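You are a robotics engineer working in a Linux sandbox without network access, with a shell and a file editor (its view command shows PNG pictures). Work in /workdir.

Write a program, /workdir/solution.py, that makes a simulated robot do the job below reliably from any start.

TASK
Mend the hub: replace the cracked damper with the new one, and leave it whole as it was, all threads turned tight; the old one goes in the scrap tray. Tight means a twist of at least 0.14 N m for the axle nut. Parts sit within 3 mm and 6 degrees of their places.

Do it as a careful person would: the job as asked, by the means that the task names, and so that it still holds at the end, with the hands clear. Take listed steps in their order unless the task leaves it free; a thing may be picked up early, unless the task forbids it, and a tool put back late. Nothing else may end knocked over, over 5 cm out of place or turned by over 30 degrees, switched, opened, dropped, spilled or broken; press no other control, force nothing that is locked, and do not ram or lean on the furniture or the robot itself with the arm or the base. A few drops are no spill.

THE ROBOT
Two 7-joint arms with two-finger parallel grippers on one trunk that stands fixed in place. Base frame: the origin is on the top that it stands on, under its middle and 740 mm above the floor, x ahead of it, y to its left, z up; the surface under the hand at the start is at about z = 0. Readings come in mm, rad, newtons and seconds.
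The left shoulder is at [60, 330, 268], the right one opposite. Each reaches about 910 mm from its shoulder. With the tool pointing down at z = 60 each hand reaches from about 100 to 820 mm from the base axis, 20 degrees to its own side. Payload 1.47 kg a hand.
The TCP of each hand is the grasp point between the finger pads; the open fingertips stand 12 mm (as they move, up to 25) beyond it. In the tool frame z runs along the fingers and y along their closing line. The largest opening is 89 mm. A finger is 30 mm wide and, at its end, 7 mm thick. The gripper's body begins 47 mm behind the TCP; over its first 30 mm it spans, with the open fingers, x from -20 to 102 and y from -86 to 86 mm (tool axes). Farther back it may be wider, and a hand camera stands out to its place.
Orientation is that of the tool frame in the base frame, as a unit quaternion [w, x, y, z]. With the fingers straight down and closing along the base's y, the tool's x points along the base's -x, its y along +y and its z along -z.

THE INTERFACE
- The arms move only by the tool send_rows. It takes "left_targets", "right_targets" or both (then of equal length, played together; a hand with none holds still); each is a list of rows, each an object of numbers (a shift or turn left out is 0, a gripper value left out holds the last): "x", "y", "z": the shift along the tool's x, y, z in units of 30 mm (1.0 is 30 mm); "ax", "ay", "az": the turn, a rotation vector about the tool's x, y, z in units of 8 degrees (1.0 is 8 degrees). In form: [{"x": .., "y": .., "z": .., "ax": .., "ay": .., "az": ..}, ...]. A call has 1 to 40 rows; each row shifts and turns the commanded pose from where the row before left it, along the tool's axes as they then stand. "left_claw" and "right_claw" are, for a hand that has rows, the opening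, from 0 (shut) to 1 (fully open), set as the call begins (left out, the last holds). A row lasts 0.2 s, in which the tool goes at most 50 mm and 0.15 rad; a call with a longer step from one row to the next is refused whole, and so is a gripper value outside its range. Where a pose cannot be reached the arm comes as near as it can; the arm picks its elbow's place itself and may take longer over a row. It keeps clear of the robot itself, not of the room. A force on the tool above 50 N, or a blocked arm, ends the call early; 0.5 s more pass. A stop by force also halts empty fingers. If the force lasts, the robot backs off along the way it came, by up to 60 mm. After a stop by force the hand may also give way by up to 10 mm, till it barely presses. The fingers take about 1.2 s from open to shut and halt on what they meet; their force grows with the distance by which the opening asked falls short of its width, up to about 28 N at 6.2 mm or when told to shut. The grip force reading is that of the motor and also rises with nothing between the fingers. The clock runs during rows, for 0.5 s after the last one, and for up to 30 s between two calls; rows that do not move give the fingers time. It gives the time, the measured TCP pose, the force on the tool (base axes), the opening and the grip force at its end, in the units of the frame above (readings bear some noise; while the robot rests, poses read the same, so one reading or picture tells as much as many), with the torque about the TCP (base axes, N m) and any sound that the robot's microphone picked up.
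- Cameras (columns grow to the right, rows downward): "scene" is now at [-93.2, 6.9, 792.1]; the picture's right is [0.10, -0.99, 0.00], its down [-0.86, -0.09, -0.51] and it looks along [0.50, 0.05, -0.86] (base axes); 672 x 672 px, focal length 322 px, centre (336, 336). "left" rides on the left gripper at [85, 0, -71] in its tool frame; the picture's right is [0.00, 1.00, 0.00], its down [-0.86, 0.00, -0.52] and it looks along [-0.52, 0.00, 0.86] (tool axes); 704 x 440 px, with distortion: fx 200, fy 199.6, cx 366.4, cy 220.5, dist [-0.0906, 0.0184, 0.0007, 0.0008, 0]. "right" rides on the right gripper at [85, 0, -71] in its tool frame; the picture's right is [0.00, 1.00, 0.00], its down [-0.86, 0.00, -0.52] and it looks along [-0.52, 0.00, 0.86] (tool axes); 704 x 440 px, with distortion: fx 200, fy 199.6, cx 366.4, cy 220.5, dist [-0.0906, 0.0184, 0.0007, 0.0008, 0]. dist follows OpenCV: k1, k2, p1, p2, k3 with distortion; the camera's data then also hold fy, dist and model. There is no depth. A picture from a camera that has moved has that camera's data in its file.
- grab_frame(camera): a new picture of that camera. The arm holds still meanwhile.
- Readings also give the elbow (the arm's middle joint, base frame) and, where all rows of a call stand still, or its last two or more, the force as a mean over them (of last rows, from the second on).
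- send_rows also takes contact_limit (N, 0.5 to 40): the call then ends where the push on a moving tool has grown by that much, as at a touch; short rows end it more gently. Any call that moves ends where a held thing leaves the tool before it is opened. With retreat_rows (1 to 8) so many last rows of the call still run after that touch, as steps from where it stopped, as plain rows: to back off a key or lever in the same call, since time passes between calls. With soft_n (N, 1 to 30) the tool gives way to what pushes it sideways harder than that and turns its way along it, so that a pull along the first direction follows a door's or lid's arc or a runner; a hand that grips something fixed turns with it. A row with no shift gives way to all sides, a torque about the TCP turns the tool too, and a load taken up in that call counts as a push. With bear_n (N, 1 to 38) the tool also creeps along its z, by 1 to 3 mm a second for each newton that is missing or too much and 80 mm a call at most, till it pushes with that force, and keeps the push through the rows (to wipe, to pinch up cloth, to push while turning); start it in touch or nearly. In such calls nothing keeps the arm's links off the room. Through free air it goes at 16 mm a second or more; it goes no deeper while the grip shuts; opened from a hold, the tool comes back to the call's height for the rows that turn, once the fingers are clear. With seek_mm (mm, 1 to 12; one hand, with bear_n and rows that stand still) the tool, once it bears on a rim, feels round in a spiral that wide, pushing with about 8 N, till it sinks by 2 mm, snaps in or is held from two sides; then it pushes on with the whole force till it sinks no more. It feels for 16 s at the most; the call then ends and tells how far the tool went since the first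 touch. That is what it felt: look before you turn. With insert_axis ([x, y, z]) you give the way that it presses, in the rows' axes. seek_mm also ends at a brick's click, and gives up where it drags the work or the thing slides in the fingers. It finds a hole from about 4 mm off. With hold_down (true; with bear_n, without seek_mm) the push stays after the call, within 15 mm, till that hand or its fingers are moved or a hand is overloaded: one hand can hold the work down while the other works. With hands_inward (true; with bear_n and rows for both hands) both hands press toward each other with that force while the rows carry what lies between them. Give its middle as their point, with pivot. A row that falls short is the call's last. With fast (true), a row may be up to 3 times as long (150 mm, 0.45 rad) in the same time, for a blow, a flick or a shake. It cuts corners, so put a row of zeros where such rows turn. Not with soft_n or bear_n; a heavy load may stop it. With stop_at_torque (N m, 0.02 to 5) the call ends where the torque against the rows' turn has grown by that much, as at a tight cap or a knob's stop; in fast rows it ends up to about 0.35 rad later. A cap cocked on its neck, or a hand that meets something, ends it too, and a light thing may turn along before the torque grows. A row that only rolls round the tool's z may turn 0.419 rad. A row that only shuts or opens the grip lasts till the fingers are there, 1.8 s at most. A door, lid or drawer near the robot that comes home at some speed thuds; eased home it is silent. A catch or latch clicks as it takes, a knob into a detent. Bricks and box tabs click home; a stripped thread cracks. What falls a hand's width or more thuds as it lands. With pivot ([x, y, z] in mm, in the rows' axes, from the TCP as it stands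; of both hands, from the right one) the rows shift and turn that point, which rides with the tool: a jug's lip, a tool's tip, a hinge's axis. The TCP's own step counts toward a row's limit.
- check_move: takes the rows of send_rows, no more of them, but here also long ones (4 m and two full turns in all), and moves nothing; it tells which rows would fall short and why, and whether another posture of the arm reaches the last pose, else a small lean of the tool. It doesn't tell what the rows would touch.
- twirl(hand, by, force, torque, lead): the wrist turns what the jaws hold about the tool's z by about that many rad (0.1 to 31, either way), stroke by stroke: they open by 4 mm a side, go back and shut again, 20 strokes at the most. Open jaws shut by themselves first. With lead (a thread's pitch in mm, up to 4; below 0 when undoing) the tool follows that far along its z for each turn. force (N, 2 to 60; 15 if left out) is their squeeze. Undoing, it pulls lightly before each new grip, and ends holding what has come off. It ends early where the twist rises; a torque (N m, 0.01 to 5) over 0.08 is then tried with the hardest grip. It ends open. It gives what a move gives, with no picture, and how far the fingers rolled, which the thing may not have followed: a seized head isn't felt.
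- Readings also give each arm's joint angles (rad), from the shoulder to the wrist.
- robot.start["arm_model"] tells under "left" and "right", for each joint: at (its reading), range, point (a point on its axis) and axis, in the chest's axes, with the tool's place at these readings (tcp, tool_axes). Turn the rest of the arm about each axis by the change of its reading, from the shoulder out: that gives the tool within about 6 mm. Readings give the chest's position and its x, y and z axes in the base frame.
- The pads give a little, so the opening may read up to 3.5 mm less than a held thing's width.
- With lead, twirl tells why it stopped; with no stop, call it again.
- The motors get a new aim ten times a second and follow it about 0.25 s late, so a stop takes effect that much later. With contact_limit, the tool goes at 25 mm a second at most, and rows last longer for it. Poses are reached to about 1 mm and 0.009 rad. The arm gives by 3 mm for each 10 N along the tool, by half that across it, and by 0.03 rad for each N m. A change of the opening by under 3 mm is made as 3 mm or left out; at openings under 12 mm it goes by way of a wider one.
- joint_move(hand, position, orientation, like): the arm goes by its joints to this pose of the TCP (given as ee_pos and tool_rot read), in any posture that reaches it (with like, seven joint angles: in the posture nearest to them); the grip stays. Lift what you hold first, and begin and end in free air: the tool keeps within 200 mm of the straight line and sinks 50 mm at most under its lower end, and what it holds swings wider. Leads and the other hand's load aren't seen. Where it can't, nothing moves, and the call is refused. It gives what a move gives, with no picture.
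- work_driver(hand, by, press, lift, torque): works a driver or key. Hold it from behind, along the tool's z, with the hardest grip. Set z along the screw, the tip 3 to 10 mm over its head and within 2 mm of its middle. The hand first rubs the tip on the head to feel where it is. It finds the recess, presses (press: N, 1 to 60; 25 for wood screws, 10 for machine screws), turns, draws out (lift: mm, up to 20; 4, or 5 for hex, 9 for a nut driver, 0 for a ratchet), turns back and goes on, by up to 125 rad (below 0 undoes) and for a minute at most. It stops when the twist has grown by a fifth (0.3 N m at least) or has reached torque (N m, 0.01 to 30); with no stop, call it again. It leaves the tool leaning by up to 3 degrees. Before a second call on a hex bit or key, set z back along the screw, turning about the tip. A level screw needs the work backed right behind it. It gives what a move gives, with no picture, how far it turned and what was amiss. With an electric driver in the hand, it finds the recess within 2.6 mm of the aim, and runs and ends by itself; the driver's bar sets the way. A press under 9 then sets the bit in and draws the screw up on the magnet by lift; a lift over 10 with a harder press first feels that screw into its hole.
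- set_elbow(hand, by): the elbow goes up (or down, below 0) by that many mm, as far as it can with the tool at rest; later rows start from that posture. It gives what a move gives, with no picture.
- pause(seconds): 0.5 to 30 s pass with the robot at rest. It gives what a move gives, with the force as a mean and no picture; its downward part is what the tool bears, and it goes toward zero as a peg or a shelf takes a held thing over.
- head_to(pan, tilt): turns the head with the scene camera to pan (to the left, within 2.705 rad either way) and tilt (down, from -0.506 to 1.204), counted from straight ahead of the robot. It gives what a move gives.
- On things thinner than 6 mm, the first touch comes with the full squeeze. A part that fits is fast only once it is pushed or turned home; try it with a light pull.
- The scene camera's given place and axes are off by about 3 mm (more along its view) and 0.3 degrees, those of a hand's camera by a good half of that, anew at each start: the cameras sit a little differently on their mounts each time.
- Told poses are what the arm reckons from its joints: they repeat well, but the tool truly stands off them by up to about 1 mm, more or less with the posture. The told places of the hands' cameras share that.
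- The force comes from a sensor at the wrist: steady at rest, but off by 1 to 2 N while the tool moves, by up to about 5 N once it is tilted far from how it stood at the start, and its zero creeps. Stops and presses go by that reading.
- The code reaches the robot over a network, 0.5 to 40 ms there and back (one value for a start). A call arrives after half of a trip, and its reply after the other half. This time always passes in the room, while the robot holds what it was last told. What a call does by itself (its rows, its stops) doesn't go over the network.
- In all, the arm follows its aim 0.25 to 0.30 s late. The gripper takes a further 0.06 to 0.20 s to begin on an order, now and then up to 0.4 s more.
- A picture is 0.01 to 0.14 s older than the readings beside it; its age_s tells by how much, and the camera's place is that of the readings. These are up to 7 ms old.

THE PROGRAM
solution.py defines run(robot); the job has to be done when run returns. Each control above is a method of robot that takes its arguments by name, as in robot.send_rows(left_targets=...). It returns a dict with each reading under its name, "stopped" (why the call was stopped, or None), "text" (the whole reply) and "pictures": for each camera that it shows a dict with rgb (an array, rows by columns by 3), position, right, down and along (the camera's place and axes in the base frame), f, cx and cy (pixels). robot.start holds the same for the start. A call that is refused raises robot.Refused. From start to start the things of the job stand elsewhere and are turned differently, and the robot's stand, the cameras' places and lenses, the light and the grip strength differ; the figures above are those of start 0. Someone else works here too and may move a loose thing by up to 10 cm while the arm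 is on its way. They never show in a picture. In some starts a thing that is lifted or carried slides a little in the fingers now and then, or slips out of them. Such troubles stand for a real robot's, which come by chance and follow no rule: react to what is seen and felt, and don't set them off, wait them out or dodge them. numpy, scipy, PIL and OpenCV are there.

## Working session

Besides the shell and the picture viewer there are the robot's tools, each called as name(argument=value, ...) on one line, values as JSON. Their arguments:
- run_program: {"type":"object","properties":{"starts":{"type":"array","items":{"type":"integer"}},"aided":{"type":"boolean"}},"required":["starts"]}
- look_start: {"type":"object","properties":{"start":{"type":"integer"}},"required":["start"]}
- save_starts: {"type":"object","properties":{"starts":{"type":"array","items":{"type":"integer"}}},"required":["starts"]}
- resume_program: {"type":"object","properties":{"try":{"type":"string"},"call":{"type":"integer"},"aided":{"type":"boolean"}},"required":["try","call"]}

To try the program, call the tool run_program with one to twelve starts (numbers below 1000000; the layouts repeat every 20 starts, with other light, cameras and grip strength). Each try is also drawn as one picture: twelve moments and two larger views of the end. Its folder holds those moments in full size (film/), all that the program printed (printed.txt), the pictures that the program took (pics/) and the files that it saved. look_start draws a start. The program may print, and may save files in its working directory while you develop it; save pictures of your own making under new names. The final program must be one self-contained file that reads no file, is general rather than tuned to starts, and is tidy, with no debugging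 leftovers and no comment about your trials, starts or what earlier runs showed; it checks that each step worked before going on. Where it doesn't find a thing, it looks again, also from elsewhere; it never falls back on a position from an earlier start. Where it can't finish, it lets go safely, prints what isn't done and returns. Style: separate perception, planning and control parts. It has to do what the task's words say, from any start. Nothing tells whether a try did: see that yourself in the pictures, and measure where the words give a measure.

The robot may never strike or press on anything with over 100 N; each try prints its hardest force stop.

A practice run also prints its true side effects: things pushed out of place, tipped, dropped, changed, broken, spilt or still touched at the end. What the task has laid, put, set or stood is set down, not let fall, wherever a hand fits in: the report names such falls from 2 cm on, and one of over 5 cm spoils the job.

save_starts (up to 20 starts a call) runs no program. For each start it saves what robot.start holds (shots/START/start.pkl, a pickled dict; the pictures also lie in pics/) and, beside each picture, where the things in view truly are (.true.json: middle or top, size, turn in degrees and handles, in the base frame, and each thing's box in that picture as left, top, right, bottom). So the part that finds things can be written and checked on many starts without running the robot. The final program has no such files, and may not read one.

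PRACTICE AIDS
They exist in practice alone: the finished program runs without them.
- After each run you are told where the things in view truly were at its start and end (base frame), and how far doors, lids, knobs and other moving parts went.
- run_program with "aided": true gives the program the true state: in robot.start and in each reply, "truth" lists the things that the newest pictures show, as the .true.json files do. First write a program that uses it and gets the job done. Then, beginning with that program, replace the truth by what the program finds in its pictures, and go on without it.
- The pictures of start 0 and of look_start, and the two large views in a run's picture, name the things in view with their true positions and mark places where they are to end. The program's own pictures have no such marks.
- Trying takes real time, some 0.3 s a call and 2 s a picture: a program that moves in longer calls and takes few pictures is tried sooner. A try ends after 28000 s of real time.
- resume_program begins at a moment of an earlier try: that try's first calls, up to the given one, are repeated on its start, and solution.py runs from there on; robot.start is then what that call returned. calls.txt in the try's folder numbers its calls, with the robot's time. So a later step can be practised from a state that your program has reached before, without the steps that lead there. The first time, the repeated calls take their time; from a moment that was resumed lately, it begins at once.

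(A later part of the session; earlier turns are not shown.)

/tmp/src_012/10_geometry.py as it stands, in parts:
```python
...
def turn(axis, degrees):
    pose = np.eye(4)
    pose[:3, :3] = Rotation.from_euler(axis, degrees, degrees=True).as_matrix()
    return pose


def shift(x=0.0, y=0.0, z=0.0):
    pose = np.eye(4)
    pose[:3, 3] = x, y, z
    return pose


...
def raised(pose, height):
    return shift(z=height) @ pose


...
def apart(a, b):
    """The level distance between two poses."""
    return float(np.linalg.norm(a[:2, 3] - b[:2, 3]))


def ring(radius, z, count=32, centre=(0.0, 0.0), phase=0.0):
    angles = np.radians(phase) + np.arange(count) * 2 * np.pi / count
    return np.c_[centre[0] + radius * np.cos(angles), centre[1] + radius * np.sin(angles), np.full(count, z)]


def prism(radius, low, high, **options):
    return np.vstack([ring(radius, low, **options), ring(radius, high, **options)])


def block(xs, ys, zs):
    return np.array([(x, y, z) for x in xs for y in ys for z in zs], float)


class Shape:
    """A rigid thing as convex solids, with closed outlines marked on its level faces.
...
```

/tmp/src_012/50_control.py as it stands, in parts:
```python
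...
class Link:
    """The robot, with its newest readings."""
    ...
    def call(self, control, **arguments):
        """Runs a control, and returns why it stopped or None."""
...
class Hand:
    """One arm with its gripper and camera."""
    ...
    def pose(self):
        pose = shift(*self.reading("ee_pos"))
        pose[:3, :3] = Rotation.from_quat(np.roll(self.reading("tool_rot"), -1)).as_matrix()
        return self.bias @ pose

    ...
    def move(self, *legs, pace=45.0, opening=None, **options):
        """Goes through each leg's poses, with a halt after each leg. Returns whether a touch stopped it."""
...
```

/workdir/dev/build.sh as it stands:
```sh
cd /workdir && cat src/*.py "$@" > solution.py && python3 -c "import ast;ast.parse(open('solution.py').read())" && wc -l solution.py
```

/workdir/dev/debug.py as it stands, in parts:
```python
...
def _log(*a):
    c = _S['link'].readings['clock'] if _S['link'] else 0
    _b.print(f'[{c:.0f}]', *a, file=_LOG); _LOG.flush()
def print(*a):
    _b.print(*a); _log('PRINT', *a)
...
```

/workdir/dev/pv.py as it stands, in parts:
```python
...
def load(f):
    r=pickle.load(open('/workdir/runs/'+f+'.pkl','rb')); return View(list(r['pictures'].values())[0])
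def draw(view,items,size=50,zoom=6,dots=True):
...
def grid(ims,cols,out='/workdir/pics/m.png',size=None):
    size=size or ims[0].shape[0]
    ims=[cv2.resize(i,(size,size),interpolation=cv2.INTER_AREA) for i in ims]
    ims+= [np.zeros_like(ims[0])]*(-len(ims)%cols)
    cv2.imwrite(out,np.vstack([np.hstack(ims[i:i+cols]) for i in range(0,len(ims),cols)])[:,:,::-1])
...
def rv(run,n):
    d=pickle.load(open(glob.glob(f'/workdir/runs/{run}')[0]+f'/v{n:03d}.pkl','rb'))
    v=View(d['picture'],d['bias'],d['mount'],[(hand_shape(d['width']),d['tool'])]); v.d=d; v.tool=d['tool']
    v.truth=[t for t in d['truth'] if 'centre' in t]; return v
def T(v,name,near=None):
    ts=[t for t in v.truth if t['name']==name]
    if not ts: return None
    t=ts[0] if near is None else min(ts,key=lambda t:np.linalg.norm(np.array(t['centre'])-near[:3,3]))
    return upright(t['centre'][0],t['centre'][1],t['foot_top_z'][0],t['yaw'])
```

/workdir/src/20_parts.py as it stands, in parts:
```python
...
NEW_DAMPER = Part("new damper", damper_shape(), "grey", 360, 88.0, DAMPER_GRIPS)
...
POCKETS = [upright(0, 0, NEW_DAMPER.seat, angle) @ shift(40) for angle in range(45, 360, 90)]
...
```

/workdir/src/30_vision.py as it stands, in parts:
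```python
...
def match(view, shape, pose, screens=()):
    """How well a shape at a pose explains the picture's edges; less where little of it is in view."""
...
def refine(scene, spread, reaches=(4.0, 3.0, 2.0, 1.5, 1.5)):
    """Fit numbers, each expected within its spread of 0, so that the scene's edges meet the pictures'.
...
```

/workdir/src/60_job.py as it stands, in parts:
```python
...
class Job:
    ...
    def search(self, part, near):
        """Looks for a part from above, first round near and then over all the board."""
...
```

View /workdir/runs/013_start10/film.png

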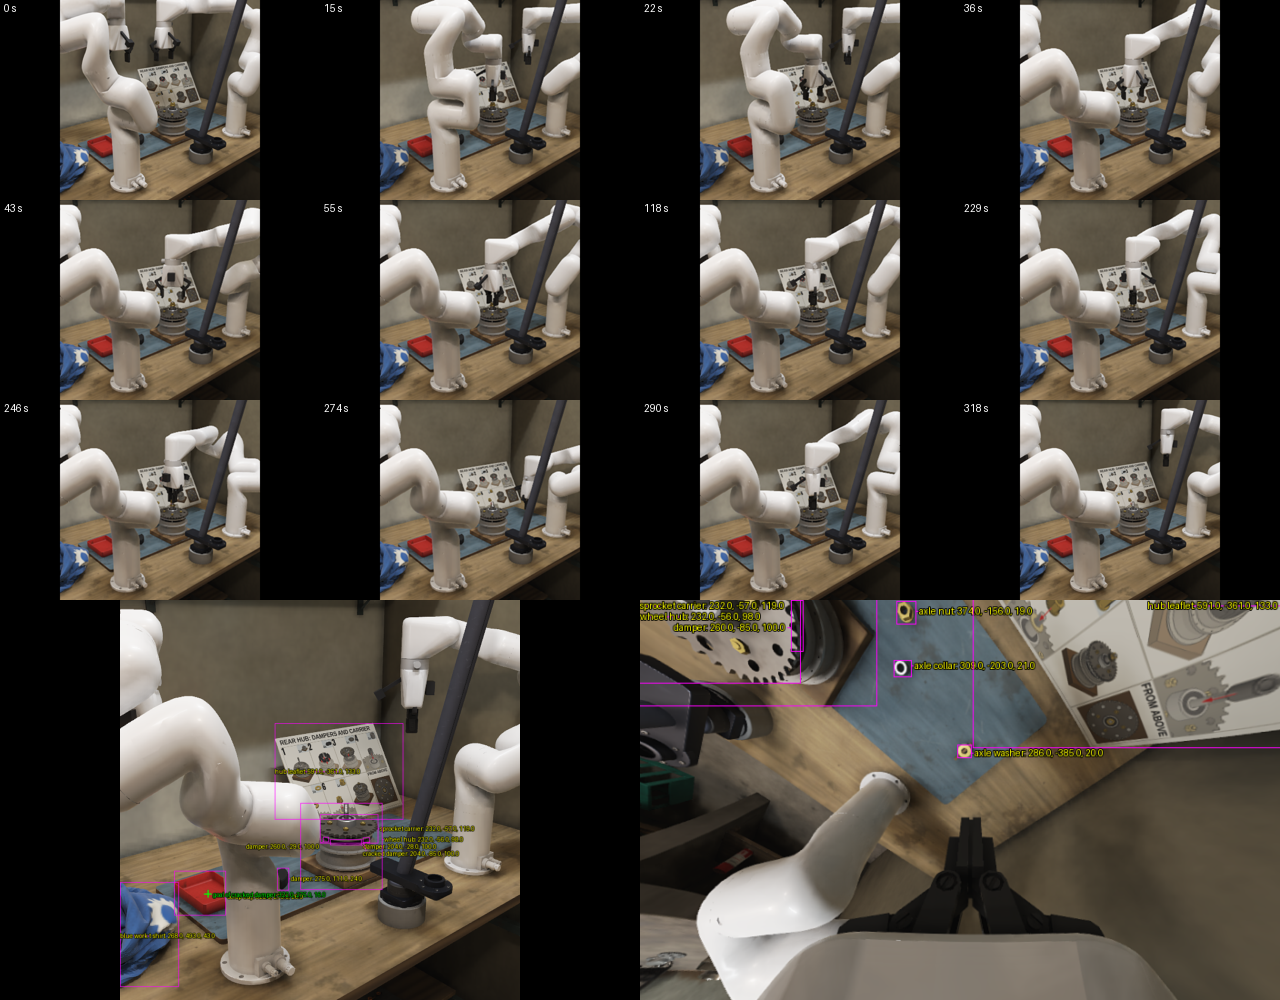

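```bash
cd /workdir && cat > dev/t15.py <<'E'
import re,glob,sys,numpy as np
for run in sorted(glob.glob('/workdir/runs/'+sys.argv[1])):
    L=open(run+'/log.txt').read().split('\n')
    cal=[l for l in L if 'calib' in l][0]; hx,hy=map(float,re.search(r'TRUE (-?\d+),(-?\d+)',cal).groups())
    E={'l':[],'r':[]}
    for l in L:
        m=re.search(r'\. \w+ ([lr]) .*\((.*?),(.*?),(.*?) h(.*?) t.*elb \[(.*?)\]',l)
        if m: E[m.group(1)].append([*map(float,m.group(6).split(',')),*[float(m.group(i)) for i in (2,3,4,5)]])
    r=np.array(E['r']); l=np.array(E['l'])
    print(run[-11:],hx,hy,'right min y',r[r[:,1].argmin()],'rel',r[:,1].min()-hy,' min x',r[:,0].min(),'| left max y',l[l[:,1].argmax()][:3],'min x',l[:,0].min())
E
python3 dev/t15.py '013_*'; grep '\. .* r ' runs/013_start10/log.txt | sed -E 's/\{.*\}//; s/F \[.*\] Tz \S+//' | cut -c1-110 | awk 'NR%2==1'; python3 -c "
import pickle
r=pickle.load(open('/workdir/shots/10/start.pkl','rb')); m=r['arm_model']['right']
for k,v in m.items(): print(k,v)"
```

```text
/013_start0 284.0 -105.0 right min y [  64.  -544.   475.   411.5 -345.6   98.6   90.2] rel -439.0  min x -123.0 | left max y [-83. 484. 478.] min x -99.0
/013_start1 234.0 -205.0 right min y [ -15.  -615.   310.   367.3 -439.1   88.2   90. ] rel -410.0  min x -213.0 | left max y [ 48. 615. 352.] min x -87.0
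013_start10 234.0 -55.0 right min y [ -27.  -572.   418.   315.4 -382.7  325.6   47.2] rel -517.0  min x -134.0 | left max y [-67. 524. 455.] min x -67.0
013_start11 284.0 -155.0 right min y [  56.  -608.   375.   418.7 -389.5   96.1   90. ] rel -453.0  min x -152.0 | left max y [-96. 444. 494.] min x -102.0
/013_start2 284.0 -205.0 right min y [  26.  -613.   355.   415.8 -441.7   88.4   90.2] rel -408.0  min x -199.0 | left max y [-81. 485. 479.] min x -100.0
/013_start3 234.0 -205.0 right min y [ -21.  -613.   314.   366.8 -440.5   98.5   90.3] rel -408.0  min x -204.0 | left max y [  2. 595. 390.] min x -85.0
/013_start4 234.0 -205.0 right min y [ -21.  -614.   308.   365.7 -439.8   96.6   90.1] rel -409.0  min x -223.0 | left max y [  8. 599. 384.] min x -82.0
/013_start5 284.0 -155.0 right min y [  56.  -617.   348.   416.4 -391.4   86.5   90.1] rel -462.0  min x -155.0 | left max y [-100.  408.  507.] min x -100.0
/013_start6 234.0 -105.0 right min y [   0.  -593.   394.   321.7 -398.3  330.6   45. ] rel -488.0  min x -157.0 | left max y [-89. 469. 485.] min x -99.0
/013_start7 234.0 -155.0 right min y [  12.  -621.   305.   366.3 -390.    97.5   89.8] rel -466.0  min x -186.0 | left max y [-88. 470. 485.] min x -93.0
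/013_start8 234.0 -105.0 right min y [  37.  -609.   368.   366.3 -340.7   99.2   90.2] rel -504.0  min x -138.0 | left max y [-94. 440. 498.] min x -101.0
/013_start9 234.0 -155.0 right min y [  16.  -602.   381.   321.4 -397.6  330.1   44.9] rel -447.0  min x -178.0 | left max y [-90. 459. 490.] min x -100.0
[8]    . send_ r 18  (319.4,-400.1,329.3 h44.8 t0.3)  w 88.8 j7 -0.8 elb [-101, -370, 515]  
[36]    . send_ r 14  (234.3,-55.5,214.5 h167.6 t0.3)  w 88.8 j7 -2.0 elb [-3, -396, 551]  
[44]    . send_ r 14  (233.9,-54.5,214.4 h-52.5 t0.3)  w 88.8 j7 1.3 elb [-134, -267, 485]  
[49]    . send_ r 4  (234.2,-54.8,239.5 h59.9 t0.2)  w 35.9 j7 -0.4 elb [-75, -344, 533]  
[52]    . send_ r 1  (233.9,-54.0,232.0 h91.0 t0.3)  w 35.9 j7 -0.8 elb [-57, -358, 540]  
[118]    . twirl r 0  (234.1,-55.4,197.9 h58.4 t0.3)  w 29.2 j7 -0.2 elb [-39, -362, 547]  ['fingers rolled: -
[120]    . send_ r 1  (234.1,-55.4,197.9 h58.4 t0.3)  w 36.5 j7 -0.2 elb [-39, -362, 547]  
[173]    . send_ r 1  (234.3,-55.0,201.0 h-153.9 t0.8)  w 36.5 j7 -2.2 elb [114, -454, 533]  
[229]    . twirl r 0  (233.7,-55.1,202.9 h-126.6 t0.5)  w 29.2 j7 -2.7 elb [119, -458, 530]  ['fingers rolled:
[236]    . send_ r 24  (233.7,-55.1,202.5 h53.2 t0.1)  w 36.5 j7 0.1 elb [27, -411, 553]  
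[247]    . send_ r 4  (233.4,-54.7,236.4 h-86.9 t0.1)  w 19.2 j7 -3.0 elb [267, -476, 425]  
[255]    . send_ r 1  (374.5,-156.6,53.5 h90.2 t0.3)  w 19.2 j7 -0.7 elb [138, -371, 552]  
[258]    . send_ r 1  (374.6,-156.8,40.0 h90.2 t0.2)  w 36.5 j7 -0.7 elb [148, -364, 550]  
[263]    . send_ r 13  (233.7,-53.5,230.2 h29.7 t0.5)  w 40.5 j7 0.7 elb [66, -437, 546]  
[266]    . send_ r 8  (234.1,-54.0,185.6 h29.9 t0.1)  w 40.5 j7 0.7 elb [67, -425, 550]  
[269]    . send_ r 4  (233.7,-54.3,217.1 h29.9 t0.2)  w 27.5 j7 0.7 elb [63, -436, 546]  
[275]    . send_ r 1  (286.0,-385.3,72.1 h-0.2 t0.3)  w 27.5 j7 0.5 elb [-100, -533, 416]  
[280]    . send_ r 1  (286.4,-385.0,39.6 h-0.1 t0.4)  w 40.5 j7 0.6 elb [-78, -537, 431]  
[285]    . send_ r 15  (234.9,-55.0,222.0 h59.7 t0.4)  w 37.3 j7 0.2 elb [95, -452, 537]  
[288]    . send_ r 8  (234.9,-55.4,176.3 h59.6 t0.1)  w 37.3 j7 0.2 elb [94, -436, 544]  
[292]    . send_ r 7  (234.8,-55.2,225.9 h59.7 t0.1)  w 21.3 j7 0.2 elb [93, -452, 538]  
[297]    . send_ r 1  (309.7,-202.9,54.4 h59.6 t0.1)  w 21.3 j7 0.0 elb [94, -465, 531]  
[300]    . send_ r 1  (309.6,-202.8,41.5 h59.7 t0.1)  w 38.1 j7 0.0 elb [103, -451, 537]  
[304]    . send_ r 11  (233.8,-55.3,201.6 h90.0 t0.1)  w 64.0 j7 -0.2 elb [121, -456, 531]  
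[307]    . send_ r 8  (233.8,-54.3,156.9 h90.0 t0.1)  w 64.0 j7 -0.2 elb [122, -438, 538]  
[310]    . send_ r 14  (234.0,-54.9,190.5 h89.8 t0.2)  w 32.7 j7 -0.2 elb [120, -453, 532] STOP stopped in row
[314]    . send_ r 2  (233.3,-55.5,279.4 h90.0 t0.2)  w 0.0 j7 -0.2 elb [119, -468, 525] STOP stopped in row 2
at [0.9821, -0.35395, -0.31154, 1.96542, -0.10664, 1.51495, -2.44643]
range [[-3.05433, 3.05433], [-2.02458, 2.05949], [-3.05433, 3.05433], [-0.05236, 3.15905], [-3.05433, 3.05433], [-1.65806, 3.10669], [-3.05433, 3.05433]]
point [[60.0, -330.0, 0.0], [60.0, -330.0, 0.0], [3.6, -414.5, 274.9], [43.0, -384.4, 292.2], [314.3, -169.1, 350.0], [314.3, -169.1, 350.0], [372.7, -120.5, 253.0]]
axis [[0.0, 0.0, 1.0], [-0.8317, 0.5553, 0.0], [-0.1925, -0.2883, 0.938], [-0.6319, 0.7677, 0.1063], [0.767, 0.6392, -0.0559], [-0.6402, 0.7682, 0.0], [-0.0001, -0.0001, -1.0]]
slides [False, False, False, False, False, False, False]
tcp [372.7, -120.5, 103.2]
tool_axes [[-1.0, 0.0004, 0.0001], [0.0004, 1.0, -0.0001], [-0.0001, -0.0001, -1.0]]
```

View /workdir/shots/10/pics/000_scene.png

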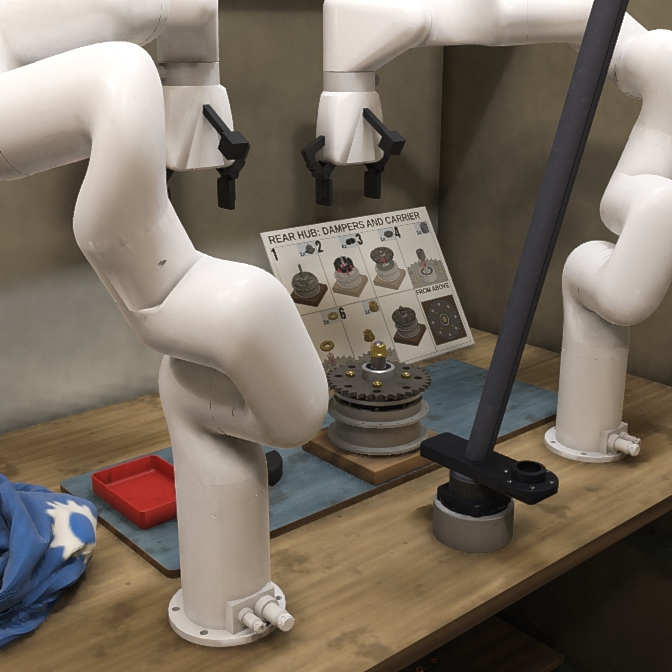

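```bash
cd /workdir && sh_() { sed -E "s/ elb \[[^]]*\]//; s/ j7 \S+//; s/stopped in row [0-9]+ \([a-z ]*\): the force.*/touch/; s/'contact_limit'/cl/; s/ Tz \S+//; s/send_ //" | cut -c1-170; }; awk '/refit the washer/,/refit the nut/' runs/013_start1/log.txt | head -40 | sh_; for s in 1 3 4 5 6 8 9 11; do echo "start $s: $(awk '/=====/{if(n)printf "%s:%d ",n,c; n=$NF; c=0} /   \. /{c++} END{print n":"c}' runs/013_start$s/log.txt)"; done
```

```text
[443] ===== refit the washer
[443] plan (283.9,-533.8,19.0 h-29.9 t0.0) ('right', '(283.9,-533.8,39.8 h0.1 t0.0)', '(234.6,-204.2,185.8 h30.1 t0.0)', 1.19)
[447]    . r 15 {'right_claw': 0.449438202247191} (282.7,-534.4,85.5 h0.2 t0.2) F [-0.3, 0.3, 0.3] w 40.3  
[447] look 40 right (283.5,-533.7,85.5 h0.2 t0.2)
[447] find washer near (283.9,-533.8,19.0 h-29.9 t0.0) 14.0 -> (284.2,-534.0,18.9 h-29.7 t0.0) m 0.95 tint [0.2  0.56] TRUE 283,-535,19 h-120 t0
[448]    . r 1  (282.7,-535.0,77.3 h0.2 t0.0) F [0.2, 0.1, 0.1] w 40.3  
[450]    . r 8 {cl: 6} (283.6,-535.3,40.6 h0.3 t0.1) F [0.2, 0.0, 0.2] w 40.3  
[452]    . r 1 {'right_claw': 0.0} (283.6,-535.3,40.6 h0.3 t0.1) F [0.0, -0.1, 0.2] w 27.5  
[453]    . r 5  (283.0,-534.7,77.1 h0.3 t0.1) F [-0.3, 0.4, -0.2] w 27.5  
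[458]    . r 20  (235.0,-204.0,221.5 h30.1 t0.3) F [0.0, -0.3, 0.1] w 27.5  
[458] look 41 right (235.8,-203.3,221.5 h30.1 t0.3)
[458] held washer exp (235.6,-203.6,199.8 h-0.1 t0.4) -> (234.8,-204.0,199.2 h-0.1 t0.5) m 0.72 TRUE 235,-204,200 h-90 t1
[459]    . r 1  (235.2,-203.9,212.3 h30.2 t0.1) F [-0.2, -0.4, 0.2] w 27.5  
[461]    . r 11 {cl: 9.0} (235.4,-204.4,200.7 h30.1 t0.1) F [0.3, 0.2, 0.1] w 27.5 STOP touch
[462]    . r 1  (235.0,-204.8,198.5 h30.6 t0.2) F [1.8, 1.1, 0.4] w 27.5  
[462]    . r 1  (235.0,-203.1,202.2 h30.7 t0.2) F [-0.3, 0.1, 0.0] w 27.5  
[464]    . r 8 {cl: 9.0} (235.0,-204.5,198.5 h30.6 t0.2) F [0.4, -0.5, 0.9] w 27.5 STOP touch
[465]    . r 1  (235.1,-204.1,198.4 h30.2 t0.5) F [-3.1, -5.4, 5.9] w 27.5  
[465]    . r 1  (235.2,-204.2,199.7 h30.2 t0.3) F [0.1, -0.2, 0.2] w 27.5  
[466]    . r 7 {cl: 9.0} (235.3,-204.3,198.6 h30.1 t0.2) F [-0.7, -0.5, 0.9] w 27.5 STOP touch
[467]    . r 1  (235.3,-204.3,198.5 h30.1 t0.2) F [-2.0, -1.2, 4.6] w 27.5  
[468]    . r 1  (234.9,-204.5,199.7 h30.6 t0.4) F [2.3, 1.3, -0.6] w 27.5  
[469]    . r 7 {cl: 9.0} (234.9,-204.5,198.1 h30.6 t0.5) F [0.0, -0.1, 0.7] w 27.5 STOP touch
[470]    . r 1  (234.9,-204.3,198.1 h30.1 t0.3) F [1.2, 0.7, 3.3] w 27.5  
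[471]    . r 1  (235.0,-204.4,198.7 h30.1 t0.3) F [3.6, 1.9, -1.4] w 27.5  
[472]    . r 7 {cl: 9.0} (234.8,-204.3,198.0 h30.1 t0.5) F [0.4, 0.0, 0.8] w 27.5 STOP touch
[473]    . r 1  (234.9,-204.7,198.1 h30.6 t0.7) F [1.7, -0.3, 3.5] w 27.5  
[474]    . r 1  (235.1,-204.7,198.8 h30.6 t0.6) F [1.4, 0.4, -0.4] w 27.5  
[475]    . r 2  (235.0,-204.6,211.9 h30.6 t0.1) F [0.1, 0.1, 0.1] w 27.5  
[476]    . r 1  (234.7,-203.6,211.7 h30.6 t0.2) F [-0.2, -0.1, 0.1] w 27.5  
[478]    . r 11 {cl: 9.0} (235.1,-203.9,198.9 h30.1 t0.1) F [0.4, -1.1, 1.0] w 27.5 STOP touch
[478]    . r 1  (234.9,-203.4,198.8 h30.6 t0.2) F [1.1, -7.3, 5.0] w 27.5  
[479]    . r 1  (235.0,-203.7,200.1 h30.7 t0.5) F [3.6, 0.3, -0.9] w 27.5  
[480]    . r 7 {cl: 9.0} (235.0,-203.6,198.9 h30.6 t0.5) F [0.7, -0.6, 0.5] w 27.5 STOP touch
[481]    . r 1  (235.1,-203.9,198.5 h30.0 t0.2) F [2.0, -0.3, 2.9] w 27.5  
[482]    . r 1  (235.2,-203.8,200.4 h30.1 t0.3) F [1.2, 0.0, -0.1] w 27.5  
[483]    . r 7 {cl: 9.0} (235.2,-204.2,198.5 h30.1 t0.3) F [0.3, -0.5, 1.1] w 27.5 STOP touch
[484]    . r 1  (235.1,-204.0,198.4 h30.6 t0.3) F [-2.0, -1.1, 5.1] w 27.5  
[485]    . r 1  (234.9,-204.2,199.5 h30.6 t0.3) F [2.8, 1.1, -0.8] w 27.5  
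[486]    . r 7 {cl: 9.0} (235.3,-203.8,197.8 h30.6 t0.2) F [1.0, 0.7, 0.4] w 27.5 STOP touch
start 1: hub:12 nut:20 washer:10 collar:10 carrier:10 tray:14 damper:11 carrier:11 collar:16 washer:114
start 3: hub:12 nut:20 washer:10 collar:10 carrier:10 tray:14 damper:10 carrier:11 collar:37 washer:10 nut:13 nut:14
start 4: hub:12 nut:20 washer:10 collar:10 carrier:10 tray:14 damper:10 carrier:11 collar:13 washer:13 nut:13 nut:14
start 5: hub:12 nut:20 washer:10 collar:10 carrier:10 tray:14 damper:11 carrier:10 collar:10 washer:10 nut:10 nut:14
start 6: hub:12 nut:20 washer:10 collar:10 carrier:10 tray:14 damper:10 carrier:11 collar:10 washer:33 nut:17 nut:17
start 8: hub:12 nut:20 washer:10 collar:10 carrier:10 tray:14 damper:10 carrier:11 collar:13 washer:10 nut:16 nut:14
start 9: hub:12 nut:20 washer:10 collar:10 carrier:10 tray:14 damper:11 carrier:10 collar:23 washer:13 nut:13 nut:14
start 11: hub:12 nut:20 washer:10 collar:10 carrier:10 tray:14 damper:20 carrier:36 collar:13 washer:84 nut:19 nut:14
```

```bash
cd /workdir && cat > dev/e11.py <<'E'
def run(robot):
    link=Link(robot)
    import pickle
    link.readings['arm_model']=pickle.load(open('/workdir/shots/1/start.pkl','rb'))['arm_model']
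    h=Hand(link,'right'); top=h.pose
    def tr():
        R=link.readings; t=[t for t in robot.grab_frame(camera='right')['truth'] if t['name']=='axle washer' and 'centre' in t]
        _log('   washer',[(x['centre'],x['foot_top_z'],x['tilt']) for x in t])
    for name,opts in (('bear',dict(bear_n=6)),('soft',dict(bear_n=6,soft_n=1)),('soft2',dict(bear_n=8,soft_n=2)),('seek',dict(bear_n=8,seek_mm=2))):
      for dx,dy in ((0,0),(1,0),(-1,1)):
        _log('==',name,dx,dy)
        h.aim=h.pose; h.move(shift(dx,dy)@top)
        link.call('send_rows',right_targets=[{}]*10,**opts); tr()
        h.aim=h.pose; h.move(raised(h.pose,top[2,3]-h.pose[2,3]),pace=5)
E
sh dev/build.sh dev/debug.py dev/e11.py
```

```text
1174 solution.py
```

resume_program(try="013_start1", call=162, aided=true)

```text
start 1: the program ran to its end; ended at 522 s after 48 calls; force stops 0; side effects: hub washer is still touched; picture: runs/014_start1/film.png
truly, at the start (base frame, mm): damper middle [152.0, -55.0, 24.0], turned -8.0 degrees; sprocket carrier middle [234.0, -205.0, 119.0], turned -90.0 degrees; axle collar middle [234.0, -205.0, 156.0], turned -90.0 degrees; axle washer middle [234.0, -205.0, 166.0], turned -90.0 degrees; axle nut middle [234.0, -205.0, 174.0], turned -90.0 degrees; scrap tray top [322.0, 125.0, 16.0], turned -90.0 degrees; scrap tray middle [322.0, 125.0, 26.0], turned -90.0 degrees; hub leaflet middle [585.0, -516.0, 133.0], turned -89.0 degrees; wheel hub middle [234.0, -205.0, 98.0], turned -90.0 degrees; hub board middle [302.0, -205.0, 10.0], turned -90.0 degrees
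truly, at the end (base frame, mm): sprocket carrier middle [234.0, -204.0, 119.0], turned -90.0 degrees; axle collar middle [235.0, -205.0, 156.0], turned -83.0 degrees; axle washer middle [234.0, -205.0, 196.0], turned -90.0 degrees; axle nut middle [375.0, -305.0, 19.0], turned -150.0 degrees; cracked damper middle [323.0, 121.0, 28.0], turned 89.0 degrees; scrap tray top [322.0, 125.0, 16.0], turned -90.0 degrees; wheel hub middle [234.0, -205.0, 98.0], turned -90.0 degrees; hub board middle [302.0, -205.0, 10.0], turned -90.0 degrees; blue work t-shirt middle [268.0, 343.0, 43.0], its own corners (two of the hem, then the upper outer ends) [[385.0, 309.0, 2.0], [314.0, 451.0, 2.0], [264.0, 421.0, 9.0], [293.0, 301.0, 1.0]], the middle of its top edge [201.0, 447.0, 5.0], 12% lying open; scrap tray middle [322.0, 125.0, 26.0], turned -90.0 degrees; green bullet plug middle [210.0, 596.0, 6.0], turned -180.0 degrees
```

```bash
cd /workdir && cat > dev/sh.sh <<'E'
sed -E "s/ elb \[[^]]*\]//; s/ j7 \S+//; s/stopped in row [0-9]+ \([a-z ]*\): the force on the tool changed.*/touch/; s/'contact_limit'/cl/; s/ Tz \S+//; s/send_ //; s/'(right|left)_claw': ([0-9.]{3,4})[0-9]*/claw \2/" | cut -c1-${1:-190}
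E
cat runs/014_start1/log.txt | grep -E "==|bear|washer" | sh dev/sh.sh 260
```

```text
[0] == bear 0 0
[462]    . r 10 {'bear_n': 6} (235.3,-204.6,202.9 h30.1 t0.2) F [-2.2, -1.1, 4.9] w 27.5  
[462]    washer [([235.0, -204.0, 183.0], [180.0, 186.0], 6)]
[463] == bear 1 0
[467]    . r 10 {'bear_n': 6} (237.1,-203.3,204.5 h30.1 t0.3) F [0.4, -0.2, 5.7] w 27.5  
[467]    washer [([237.0, -203.0, 185.0], [181.0, 188.0], 6)]
[468] == bear -1 1
[471]    . r 10 {'bear_n': 6} (234.7,-203.3,203.5 h30.1 t0.2) F [-1.2, -3.9, 5.6] w 27.5  
[471]    washer [([235.0, -203.0, 184.0], [180.0, 187.0], 6)]
[472] == soft 0 0
[475]    . r 10 {'bear_n': 6, 'soft_n': 1} (234.2,-204.5,196.3 h30.1 t0.4) F [-0.2, 0.2, 0.1] w 27.5  
[475]    washer [([234.0, -205.0, 176.0], [173.0, 180.0], 7)]
[477] == soft 1 0
[480]    . r 10 {'bear_n': 6, 'soft_n': 1} (237.1,-203.2,204.2 h30.6 t0.4) F [0.0, -0.1, 6.0] w 27.5  
[480]    washer [([237.0, -203.0, 184.0], [181.0, 188.0], 7)]
[481] == soft -1 1
[484]    . r 10 {'bear_n': 6, 'soft_n': 1} (235.3,-202.3,204.5 h29.8 t0.5) F [-0.1, 0.0, 6.4] w 27.5  
[484]    washer [([236.0, -202.0, 185.0], [181.0, 188.0], 7)]
[485] == soft2 0 0
[489]    . r 10 {'bear_n': 8, 'soft_n': 2} (234.5,-204.6,196.0 h30.3 t0.6) F [-0.1, -0.2, 0.1] w 27.5  
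[489]    washer [([235.0, -205.0, 176.0], [171.0, 182.0], 13)]
[490] == soft2 1 0
[494]    . r 10 {'bear_n': 8, 'soft_n': 2} (234.5,-204.6,197.7 h29.8 t0.1) F [-1.9, -0.6, 3.8] w 27.5  
[494]    washer [([234.0, -205.0, 179.0], [170.0, 188.0], 25)]
[495] == soft2 -1 1
[498]    . r 10 {'bear_n': 8, 'soft_n': 2} (234.2,-204.9,197.6 h30.3 t0.3) F [-1.0, -5.2, 6.7] w 27.5  
[498]    washer [([234.0, -205.0, 178.0], [169.0, 187.0], 25)]
[499] == seek 0 0
[507]    . r 10 {'bear_n': 8, 'seek_mm': 2} (233.9,-205.2,184.1 h29.5 t0.4) F [-0.2, 0.5, 0.7] w 27.5 STOP stopped in row 10 (right hand): it sank and bears again, or is held from two sides; the co ['the right tool went since the first touch: [-2.0, -2.0, -16.
[507]    washer [([234.0, -205.0, 166.0], [165.0, 167.0], 0)]
[509] == seek 1 0
[514]    . r 10 {'bear_n': 8, 'seek_mm': 2} (234.9,-204.4,183.5 h30.1 t0.4) F [-0.3, 0.2, 0.8] w 27.2 STOP stopped in row 10 (right hand): it sank and bears again, or is held from two sides; the co ['the right tool went since the first touch: [-1.8, -0.6, -18.
[514]    washer [([235.0, -205.0, 166.0], [165.0, 167.0], 0)]
[515] == seek -1 1
[520]    . r 10 {'bear_n': 8, 'seek_mm': 2} (234.8,-204.1,183.1 h30.0 t0.4) F [-0.5, 0.2, 0.3] w 27.2 STOP stopped in row 10 (right hand): it sank and bears again, or is held from two sides; the co ['the right tool went since the first touch: [-0.2, -0.5, -17.
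[520]    washer [([234.0, -204.0, 166.0], [165.0, 167.0], 0)]
```

```bash
cd /workdir && grep -A30 "fit the new" runs/013_start11/log.txt | grep -v "{'right_claw" | sh dev/sh.sh 150 | head -34; cat > dev/t14.py <<'E'
exec(open('/workdir/dev/pv.py').read())
ims=[]
for r,n in (('013_start11',27),('013_start11',33),('013_start3',27),('013_start3',32)):
    v=rv(r,n); hub=T(v,'wheel hub')@turn('z',90); hub[2,3]=0
    ims+=[draw(v,[(Shape([prism(61,88,103.5)]),hub,[])],size=128,zoom=3,dots=False)]
grid(ims,2)
E
python3 dev/t14.py
```

```text
[355] ===== fit the new damper
[355] plan (339.8,16.7,12.1 h-80.0 t0.0) ('right', '(342.2,2.9,46.4 h100.0 t0.0)', '(246.6,-192.8,122.3 h45.1 t0.0)', 2.02)
[358]    . l 11  (319.7,400.1,330.2 h-45.0 t0.1) F [0.1, -0.2, 0.2] w 80.9  
[362] look 31 right (343.5,3.3,92.5 h100.0 t0.2)
[362] find new damper near (339.8,16.7,12.1 h-80.0 t0.0) 14.0 -> (340.0,15.7,12.0 h-80.5 t0.0) m 0.56 tint [-0.02 -0.03] TRUE 340,15,12 h-80 t0
[363]    . r 1  (343.6,2.4,84.5 h99.4 t0.4) F [0.2, 0.1, -0.5] w 81.2  
[365]    . r 8 {cl: 6} (343.9,2.9,47.2 h99.4 t0.2) F [0.3, -0.2, -0.2] w 81.2  
[368]    . r 3  (343.1,2.7,63.9 h99.5 t0.3) F [-0.1, -0.5, -0.7] w 69.9  
[373]    . r 19  (247.3,-191.6,164.8 h45.0 t0.3) F [0.2, -0.4, -0.8] w 69.9  
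[373] look 32 right (247.3,-191.7,164.8 h45.0 t0.3)
[373] held new damper exp (256.4,-182.5,128.8 h-134.9 t0.1) -> (255.6,-182.8,127.0 h-134.7 t0.2) m 0.57 TRUE 256,-183,129 h-134 t0
[374]    . r 1  (248.5,-191.0,157.4 h45.0 t0.2) F [0.2, -0.6, -0.4] w 69.9  
[376]    . r 13 {cl: 9.0} (248.0,-191.5,139.5 h44.6 t0.8) F [-2.1, -2.7, 1.6] w 69.9 STOP touch
[377]    . r 1  (248.1,-192.0,138.3 h45.0 t0.5) F [-3.9, -4.7, 5.8] w 69.9  
[377]    . r 1  (247.9,-191.8,140.8 h45.0 t0.5) F [0.0, -0.5, -0.8] w 69.9  
[379]    . r 8 {cl: 9.0} (247.1,-192.3,137.0 h44.9 t0.1) F [-2.5, -3.5, 0.9] w 69.9 STOP touch
[379]    . r 1  (247.0,-192.6,136.6 h44.9 t0.7) F [-5.9, -6.1, 6.1] w 69.9  
[380]    . r 1  (248.2,-191.5,139.8 h44.9 t0.8) F [0.1, -0.3, -0.7] w 69.9  
[382]    . r 7 {cl: 9.0} (247.4,-192.7,133.8 h44.9 t0.7) F [0.3, -0.2, -0.6] w 69.9 STOP touch
[382]    . r 1  (247.3,-192.7,132.4 h44.9 t0.5) F [-1.3, -1.7, 2.7] w 69.9  
[383]    . r 1  (246.3,-192.4,135.2 h44.9 t0.5) F [0.4, -0.5, -0.4] w 69.9  
[385]    . r 6 {cl: 9.0} (245.5,-193.4,126.3 h44.9 t0.5) F [0.3, -0.2, 0.6] w 69.9 STOP touch
[387]    . r 3  (246.6,-192.8,170.9 h45.0 t0.6) F [0.1, -0.4, -0.4] w 80.9  
[387] look 33 right (246.6,-192.9,170.9 h45.0 t0.6)
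[387] confirm new damper near (256.4,-182.9,88.0 h-134.9 t0.0) -> None m 0.16 tint [0.01 0.01] TRUE 256,-182,87 h-134 t47
[387] ===== refit the sprocket carrier
[387] plan (417.7,-389.7,12.2 h0.3 t0.0) ('right', '(417.7,-389.7,77.0 h90.3 t0.0)', '(284.7,-154.5,156.8 h90.1 t0.0)', 0.27)
```

View /workdir/pics/m.png

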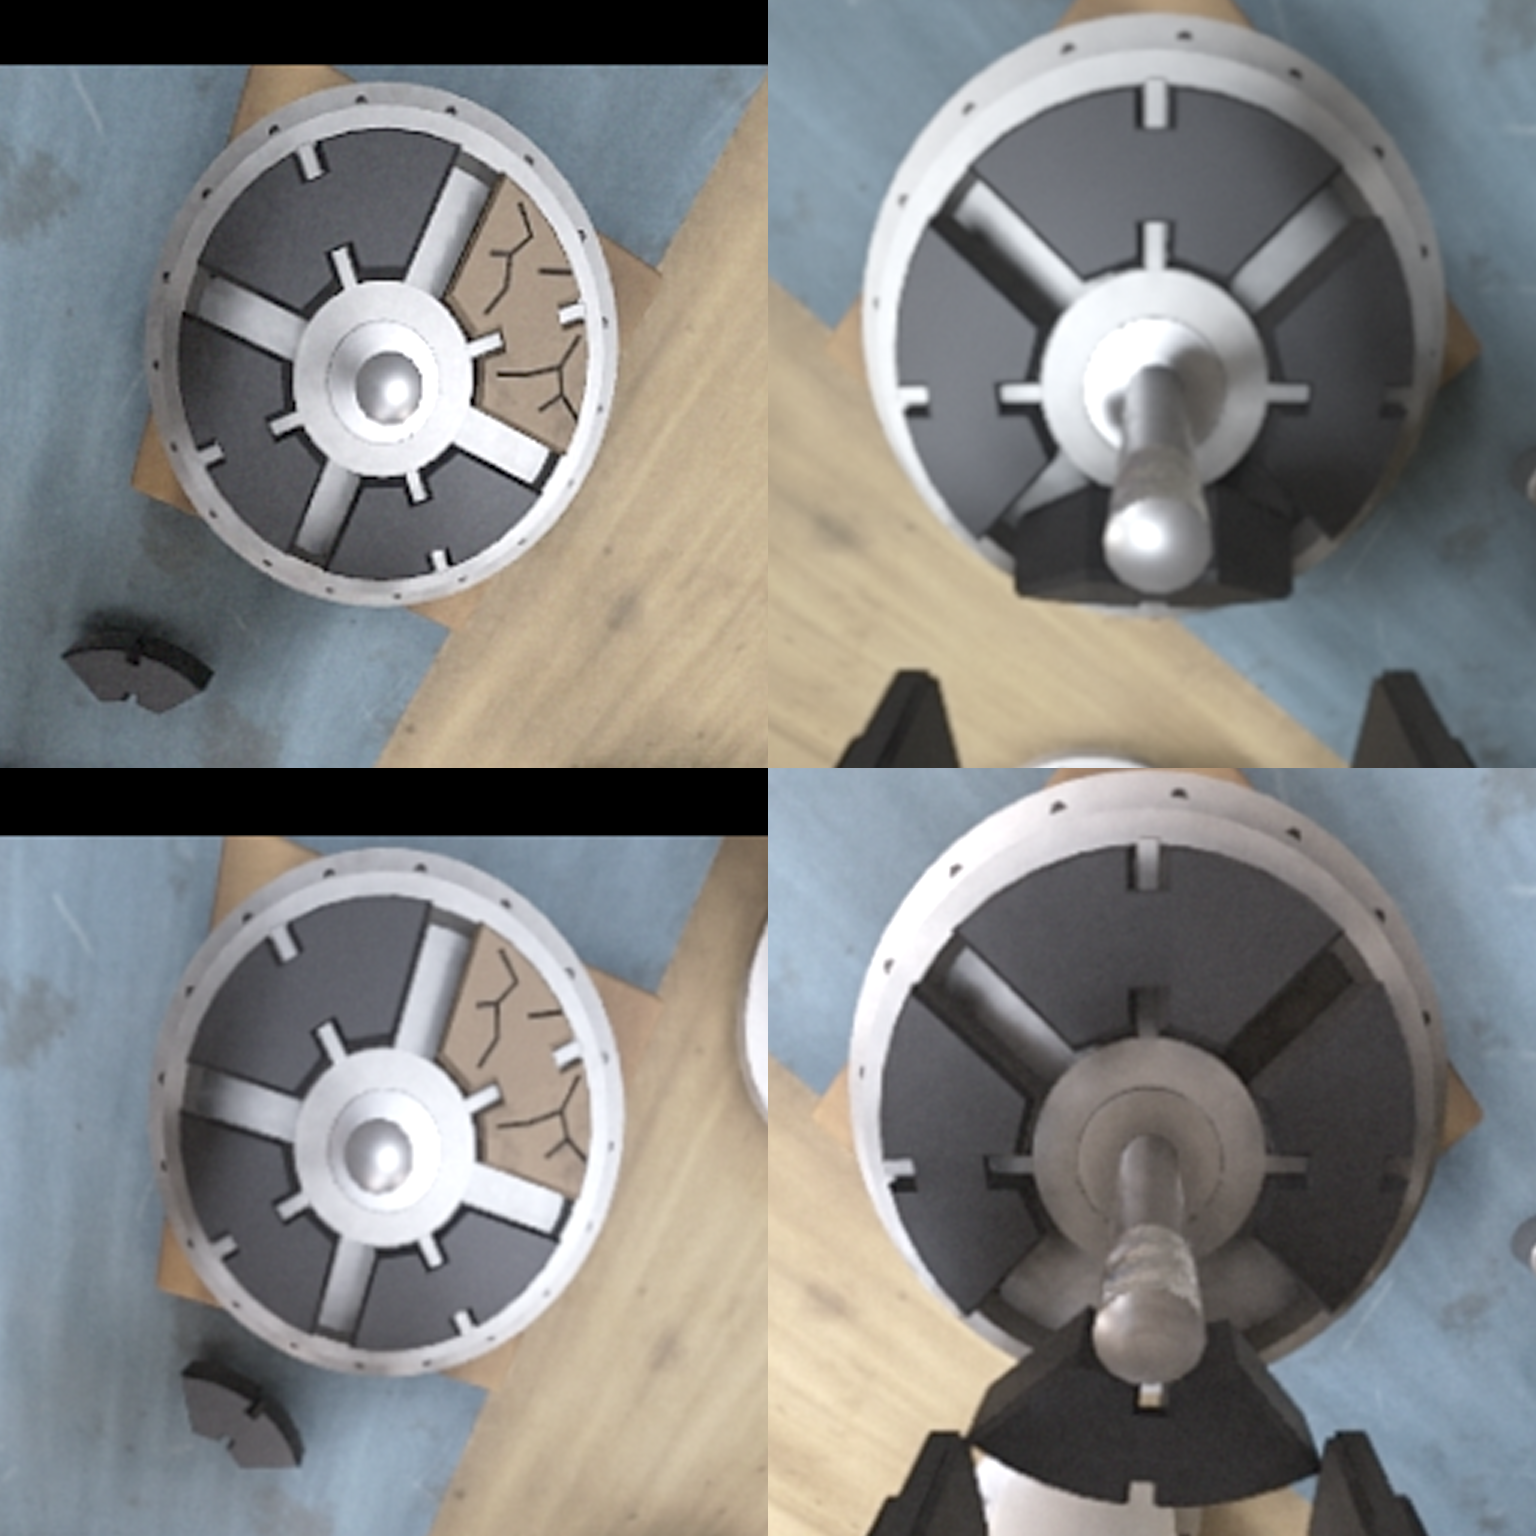

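```bash
cd /workdir && cat > dev/t17.py <<'E'
import re,glob,sys,numpy as np
for run in sorted(glob.glob('/workdir/runs/'+sys.argv[1])):
    L=open(run+'/log.txt').read().split('\n'); out=[]
    for l in L:
        m=re.search(r'held (.*?) exp \((.*?),(.*?),(.*?) h.*-> \((.*?),(.*?),(.*?) h.*TRUE (-?\d+),(-?\d+),(-?\d+) h\S+ t(\d+)',l)
        if m:
            v=np.array([float(m.group(i)) for i in range(2,12)]); out.append(f"{m.group(1).split()[-1][:3]} {v[8]-v[2]:+.0f}/{v[5]-v[2]:+.1f}"+(f' t{v[9]:.0f}' if v[9]>1 else ''))
    print(run[-11:],' | '.join(out))
E
python3 dev/t17.py '01[123]_*'
```

```text
/011_start0 nut +1/-0.3 | was +0/+0.6 | col +0/+0.3 | car -0/+0.7 | dam +1/+0.9 | dam -0/+0.5 | car +0/+0.5 | col +0/-0.3
/012_start1 
012_start10 nut +2/+1.5 | was -0/-0.2 | col -1/-0.8 | car +0/+1.0
012_start12 nut -2/-1.5 | was -1/+0.0 | col -0/+0.1 | car -2/+0.2
012_start14 nut -1/-1.7 | was -0/+0.5 | col +0/+0.4 | car -1/+0.1
/012_start3 
/012_start5 
/013_start0 nut +2/-0.2 | was +0/-0.4 | col +0/-1.6 | car -1/-0.2 | dam +0/-0.6
/013_start1 nut +1/-2.1 | was -0/-0.9 | col -0/-1.1 | car -1/-0.3 | dam -1/-1.1 | dam +0/-1.2 | car -0/-0.3 | col +1/-1.3 | was +0/-0.6
013_start10 nut -1/-2.9 | was +0/-1.2 | col +0/-1.5
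013_start11 nut +0/-1.0 | was -1/-1.3 | col +0/-2.0 | car -1/-0.1 | dam -0/-0.8 | dam +0/-1.8 | car -0/-0.1 | col -0/-1.5 | was -0/-0.8 | nut +0/-1.2
/013_start2 nut +1/-1.4 | was -1/-1.2 | col -0/-1.5 | car -0/+0.3
/013_start3 nut +2/+0.7 | was -0/-1.3 | col -0/-1.5 | car -0/+0.3 | dam -0/-0.8 | dam -3/-1.8 t2 | car -1/-0.1 | col -1/-3.1 | was -0/-1.5 | nut -0/-1.5
/013_start4 nut -0/-2.6 | was -0/-0.4 | col -0/-1.6 | car -1/+0.2 | dam +0/-0.6 | dam -1/-1.2 | car -1/+0.0 | col +0/-0.9 | was -0/-0.7 | nut +1/-0.9
/013_start5 nut +0/-1.2 | was -0/-0.7 | col -0/-1.3 | car -0/+0.2 | dam -1/-0.2 | dam -0/-1.6 | car -1/-0.3 | col -0/-0.8 | was +0/-0.2 | nut +0/-2.0
/013_start6 nut +2/-0.7 | was -0/-0.8 | col -0/-1.2 | car +0/+0.4 | dam +0/-0.8 | dam +0/-1.1 | car -1/-0.2 | col +0/-0.3 | was +1/-0.4 | nut -0/-1.1
/013_start7 nut +2/-0.2 | was +1/-1.2 | col +0/-1.9 | car -7/-6.5 | dam -0/-0.4 | dam -0/-2.0
/013_start8 nut -4/-5.1 | was -1/-0.5 | col +0/-1.5 | car -2/+0.1 | dam -0/-0.8 | dam +0/-1.2 | car -1/-0.1 | col +1/-0.6 | was +1/+0.0 | nut +0/-1.0
/013_start9 nut +1/-1.0 | was -0/-1.0 | col +0/-1.7 | car -1/-0.3 | dam -0/-0.4 | dam -2/-1.8 t2 | car -4/-3.4 | col -1/-1.2 | was +0/-1.3 | nut +0/-1.2
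```

```bash
cd /workdir && cat > dev/t18.py <<'E'
exec(open('/workdir/dev/pv.py').read())
import re
G={'rim':(61,103.5),'flange':(72,88),'centre':(24,104),'bearing':(14,104)}
body=[prism(59,42,103),prism(5.2,104,184,count=12)]
S={k:Shape([],[(ring(r,z,64),1)],body,2.5) for k,(r,z) in G.items()}
S['block']=Shape([],[(np.array([(-80,-80,42),(80,-80,42),(80,80,42),(-80,80,42)],float),1)],[prism(72,43,88),*body],3)
zs=[z for r,z in G.values()]+[42]; rs=[r for r,z in G.values()]+[80]
out=[]
for s in (1,3,4,5,6,8,9,11):
    r=f'013_start{s}'; L=open(f'/workdir/runs/{r}/log.txt').read().split('\n')
    a=[i for i,l in enumerate(L) if 'in the tray' in l][0]; b=[i for i,l in enumerate(L) if 'refit the spr' in l][0]
    V=[rv(r,int(re.search(r'look (\d+)',l).group(1))) for l in L[a:b] if ' look ' in l]
    hub=[T(v,'wheel hub') for v in V if T(v,'wheel hub') is not None][0]@turn('z',90); hub[2,3]=0
    V=[v for v in V if apart(v.tool,hub)<260]; cams=[v.pose for v in V]
    scr=[(NEW_DAMPER.shape,hub@p) for p in POCKETS]
    def scene(x):
        sc=[]
        for i,v in enumerate(V):
            H=hub@shift(x[10]+x[12+2*i],x[11]+x[13+2*i]); extra=[(NEW_DAMPER.shape,v.tool@v.d['load'][1])] if v.d['load'] else []
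            for k,sh in enumerate(S.values()):
                f=1+x[2*k+1]/rs[k]; sc.append((v,cams[i],sh,H@shift(z=x[2*k])@np.diag([f,f,1,1]),scr+extra))
        return sc
    x=refine(scene,[4,3]*5+[1,1]+[.3,.3]*len(V),(5,4,3,2,1.5,1.5)); out.append(x[:10])
    print(r,len(V),x[:12],[round(np.mean([match(v,sh,p,s_) for v,_,sh,p,s_ in scene(x)[k::5]]),2) for k in range(5)],flush=True)
m=np.median(out,0); print({k:(round(rs[i]+m[2*i+1],1),round(zs[i]+m[2*i],1)) for i,k in enumerate(S)})
E
python3 dev/t18.py
```

```text
013_start1 6 [-0.62 -2.58 -1.22  2.    2.99  1.47  0.72  2.09 -6.93 -0.29  0.55  0.7 ] [np.float64(0.6), np.float64(0.84), np.float64(0.44), np.float64(0.26), np.float64(0.57)]
013_start3 6 [-0.61 -2.51 -1.3   2.06  2.55  1.52 -1.04  2.05 -7.   -0.43 -0.26  0.28] [np.float64(0.37), np.float64(0.88), np.float64(0.47), np.float64(0.34), np.float64(0.61)]
013_start4 6 [-0.65 -2.56 -1.17  1.9   2.72  1.49 -0.8   1.92 -6.86 -0.6  -0.56 -0.11] [np.float64(0.48), np.float64(0.9), np.float64(0.45), np.float64(0.39), np.float64(0.58)]
013_start5 6 [-0.67 -2.49 -1.27  2.13  2.85  1.55  4.33  1.71 -7.27 -0.39 -0.22 -0.31] [np.float64(0.52), np.float64(0.83), np.float64(0.42), np.float64(0.37), np.float64(0.59)]
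013_start6 6 [-0.73 -2.41 -1.5   2.17  2.63  1.65  2.71  2.51 -7.16 -0.41 -1.11 -1.38] [np.float64(0.67), np.float64(0.89), np.float64(0.35), np.float64(0.38), np.float64(0.77)]
013_start8 6 [-1.15 -2.53 -1.66  2.19  2.61  1.62  3.87  1.59 -7.24 -0.37 -0.13 -0.4 ] [np.float64(0.62), np.float64(0.73), np.float64(0.34), np.float64(0.26), np.float64(0.77)]
013_start9 6 [-0.92 -2.54 -1.65  2.1   2.74  1.54  4.24  1.58 -7.19 -0.43 -0.89 -0.34] [np.float64(0.37), np.float64(0.89), np.float64(0.46), np.float64(0.3), np.float64(0.65)]
013_start11 6 [-1.49 -2.31 -2.17  2.24  2.38  1.57  3.57  1.74 -8.38 -0.38  0.61  0.34] [np.float64(0.51), np.float64(0.81), np.float64(0.39), np.float64(0.4), np.float64(0.63)]
{'rim': (np.float64(58.5), np.float64(102.8)), 'flange': (np.float64(74.1), np.float64(86.6)), 'centre': (np.float64(25.5), np.float64(106.7)), 'bearing': (np.float64(15.8), np.float64(107.1)), 'block': (np.float64(79.6), np.float64(34.8))}
```

```bash
cd /workdir && cat > dev/t14.py <<'E'
exec(open('/workdir/dev/pv.py').read())
S=Shape([block((-80,80),(-80,80),(12,35))],[(ring(r,z,64),1) for r,z in ((74.1,86.8),(63.5,103),(25.5,107),(15.9,107))],[prism(73.5,83,86.7),prism(59,42,103),prism(5.2,104,184,count=12)],2.5)
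ims=[]
for r,n in (('013_start11',26),('013_start11',31),('013_start3',28),('013_start3',33)):
    v=rv(r,n); hub=T(v,'wheel hub')@turn('z',90); hub[2,3]=0
    ims+=[draw(v,[(S,hub,[])],size=128,zoom=3)]
grid(ims,2)
E
python3 dev/t14.py
```

```text
(no output)
```

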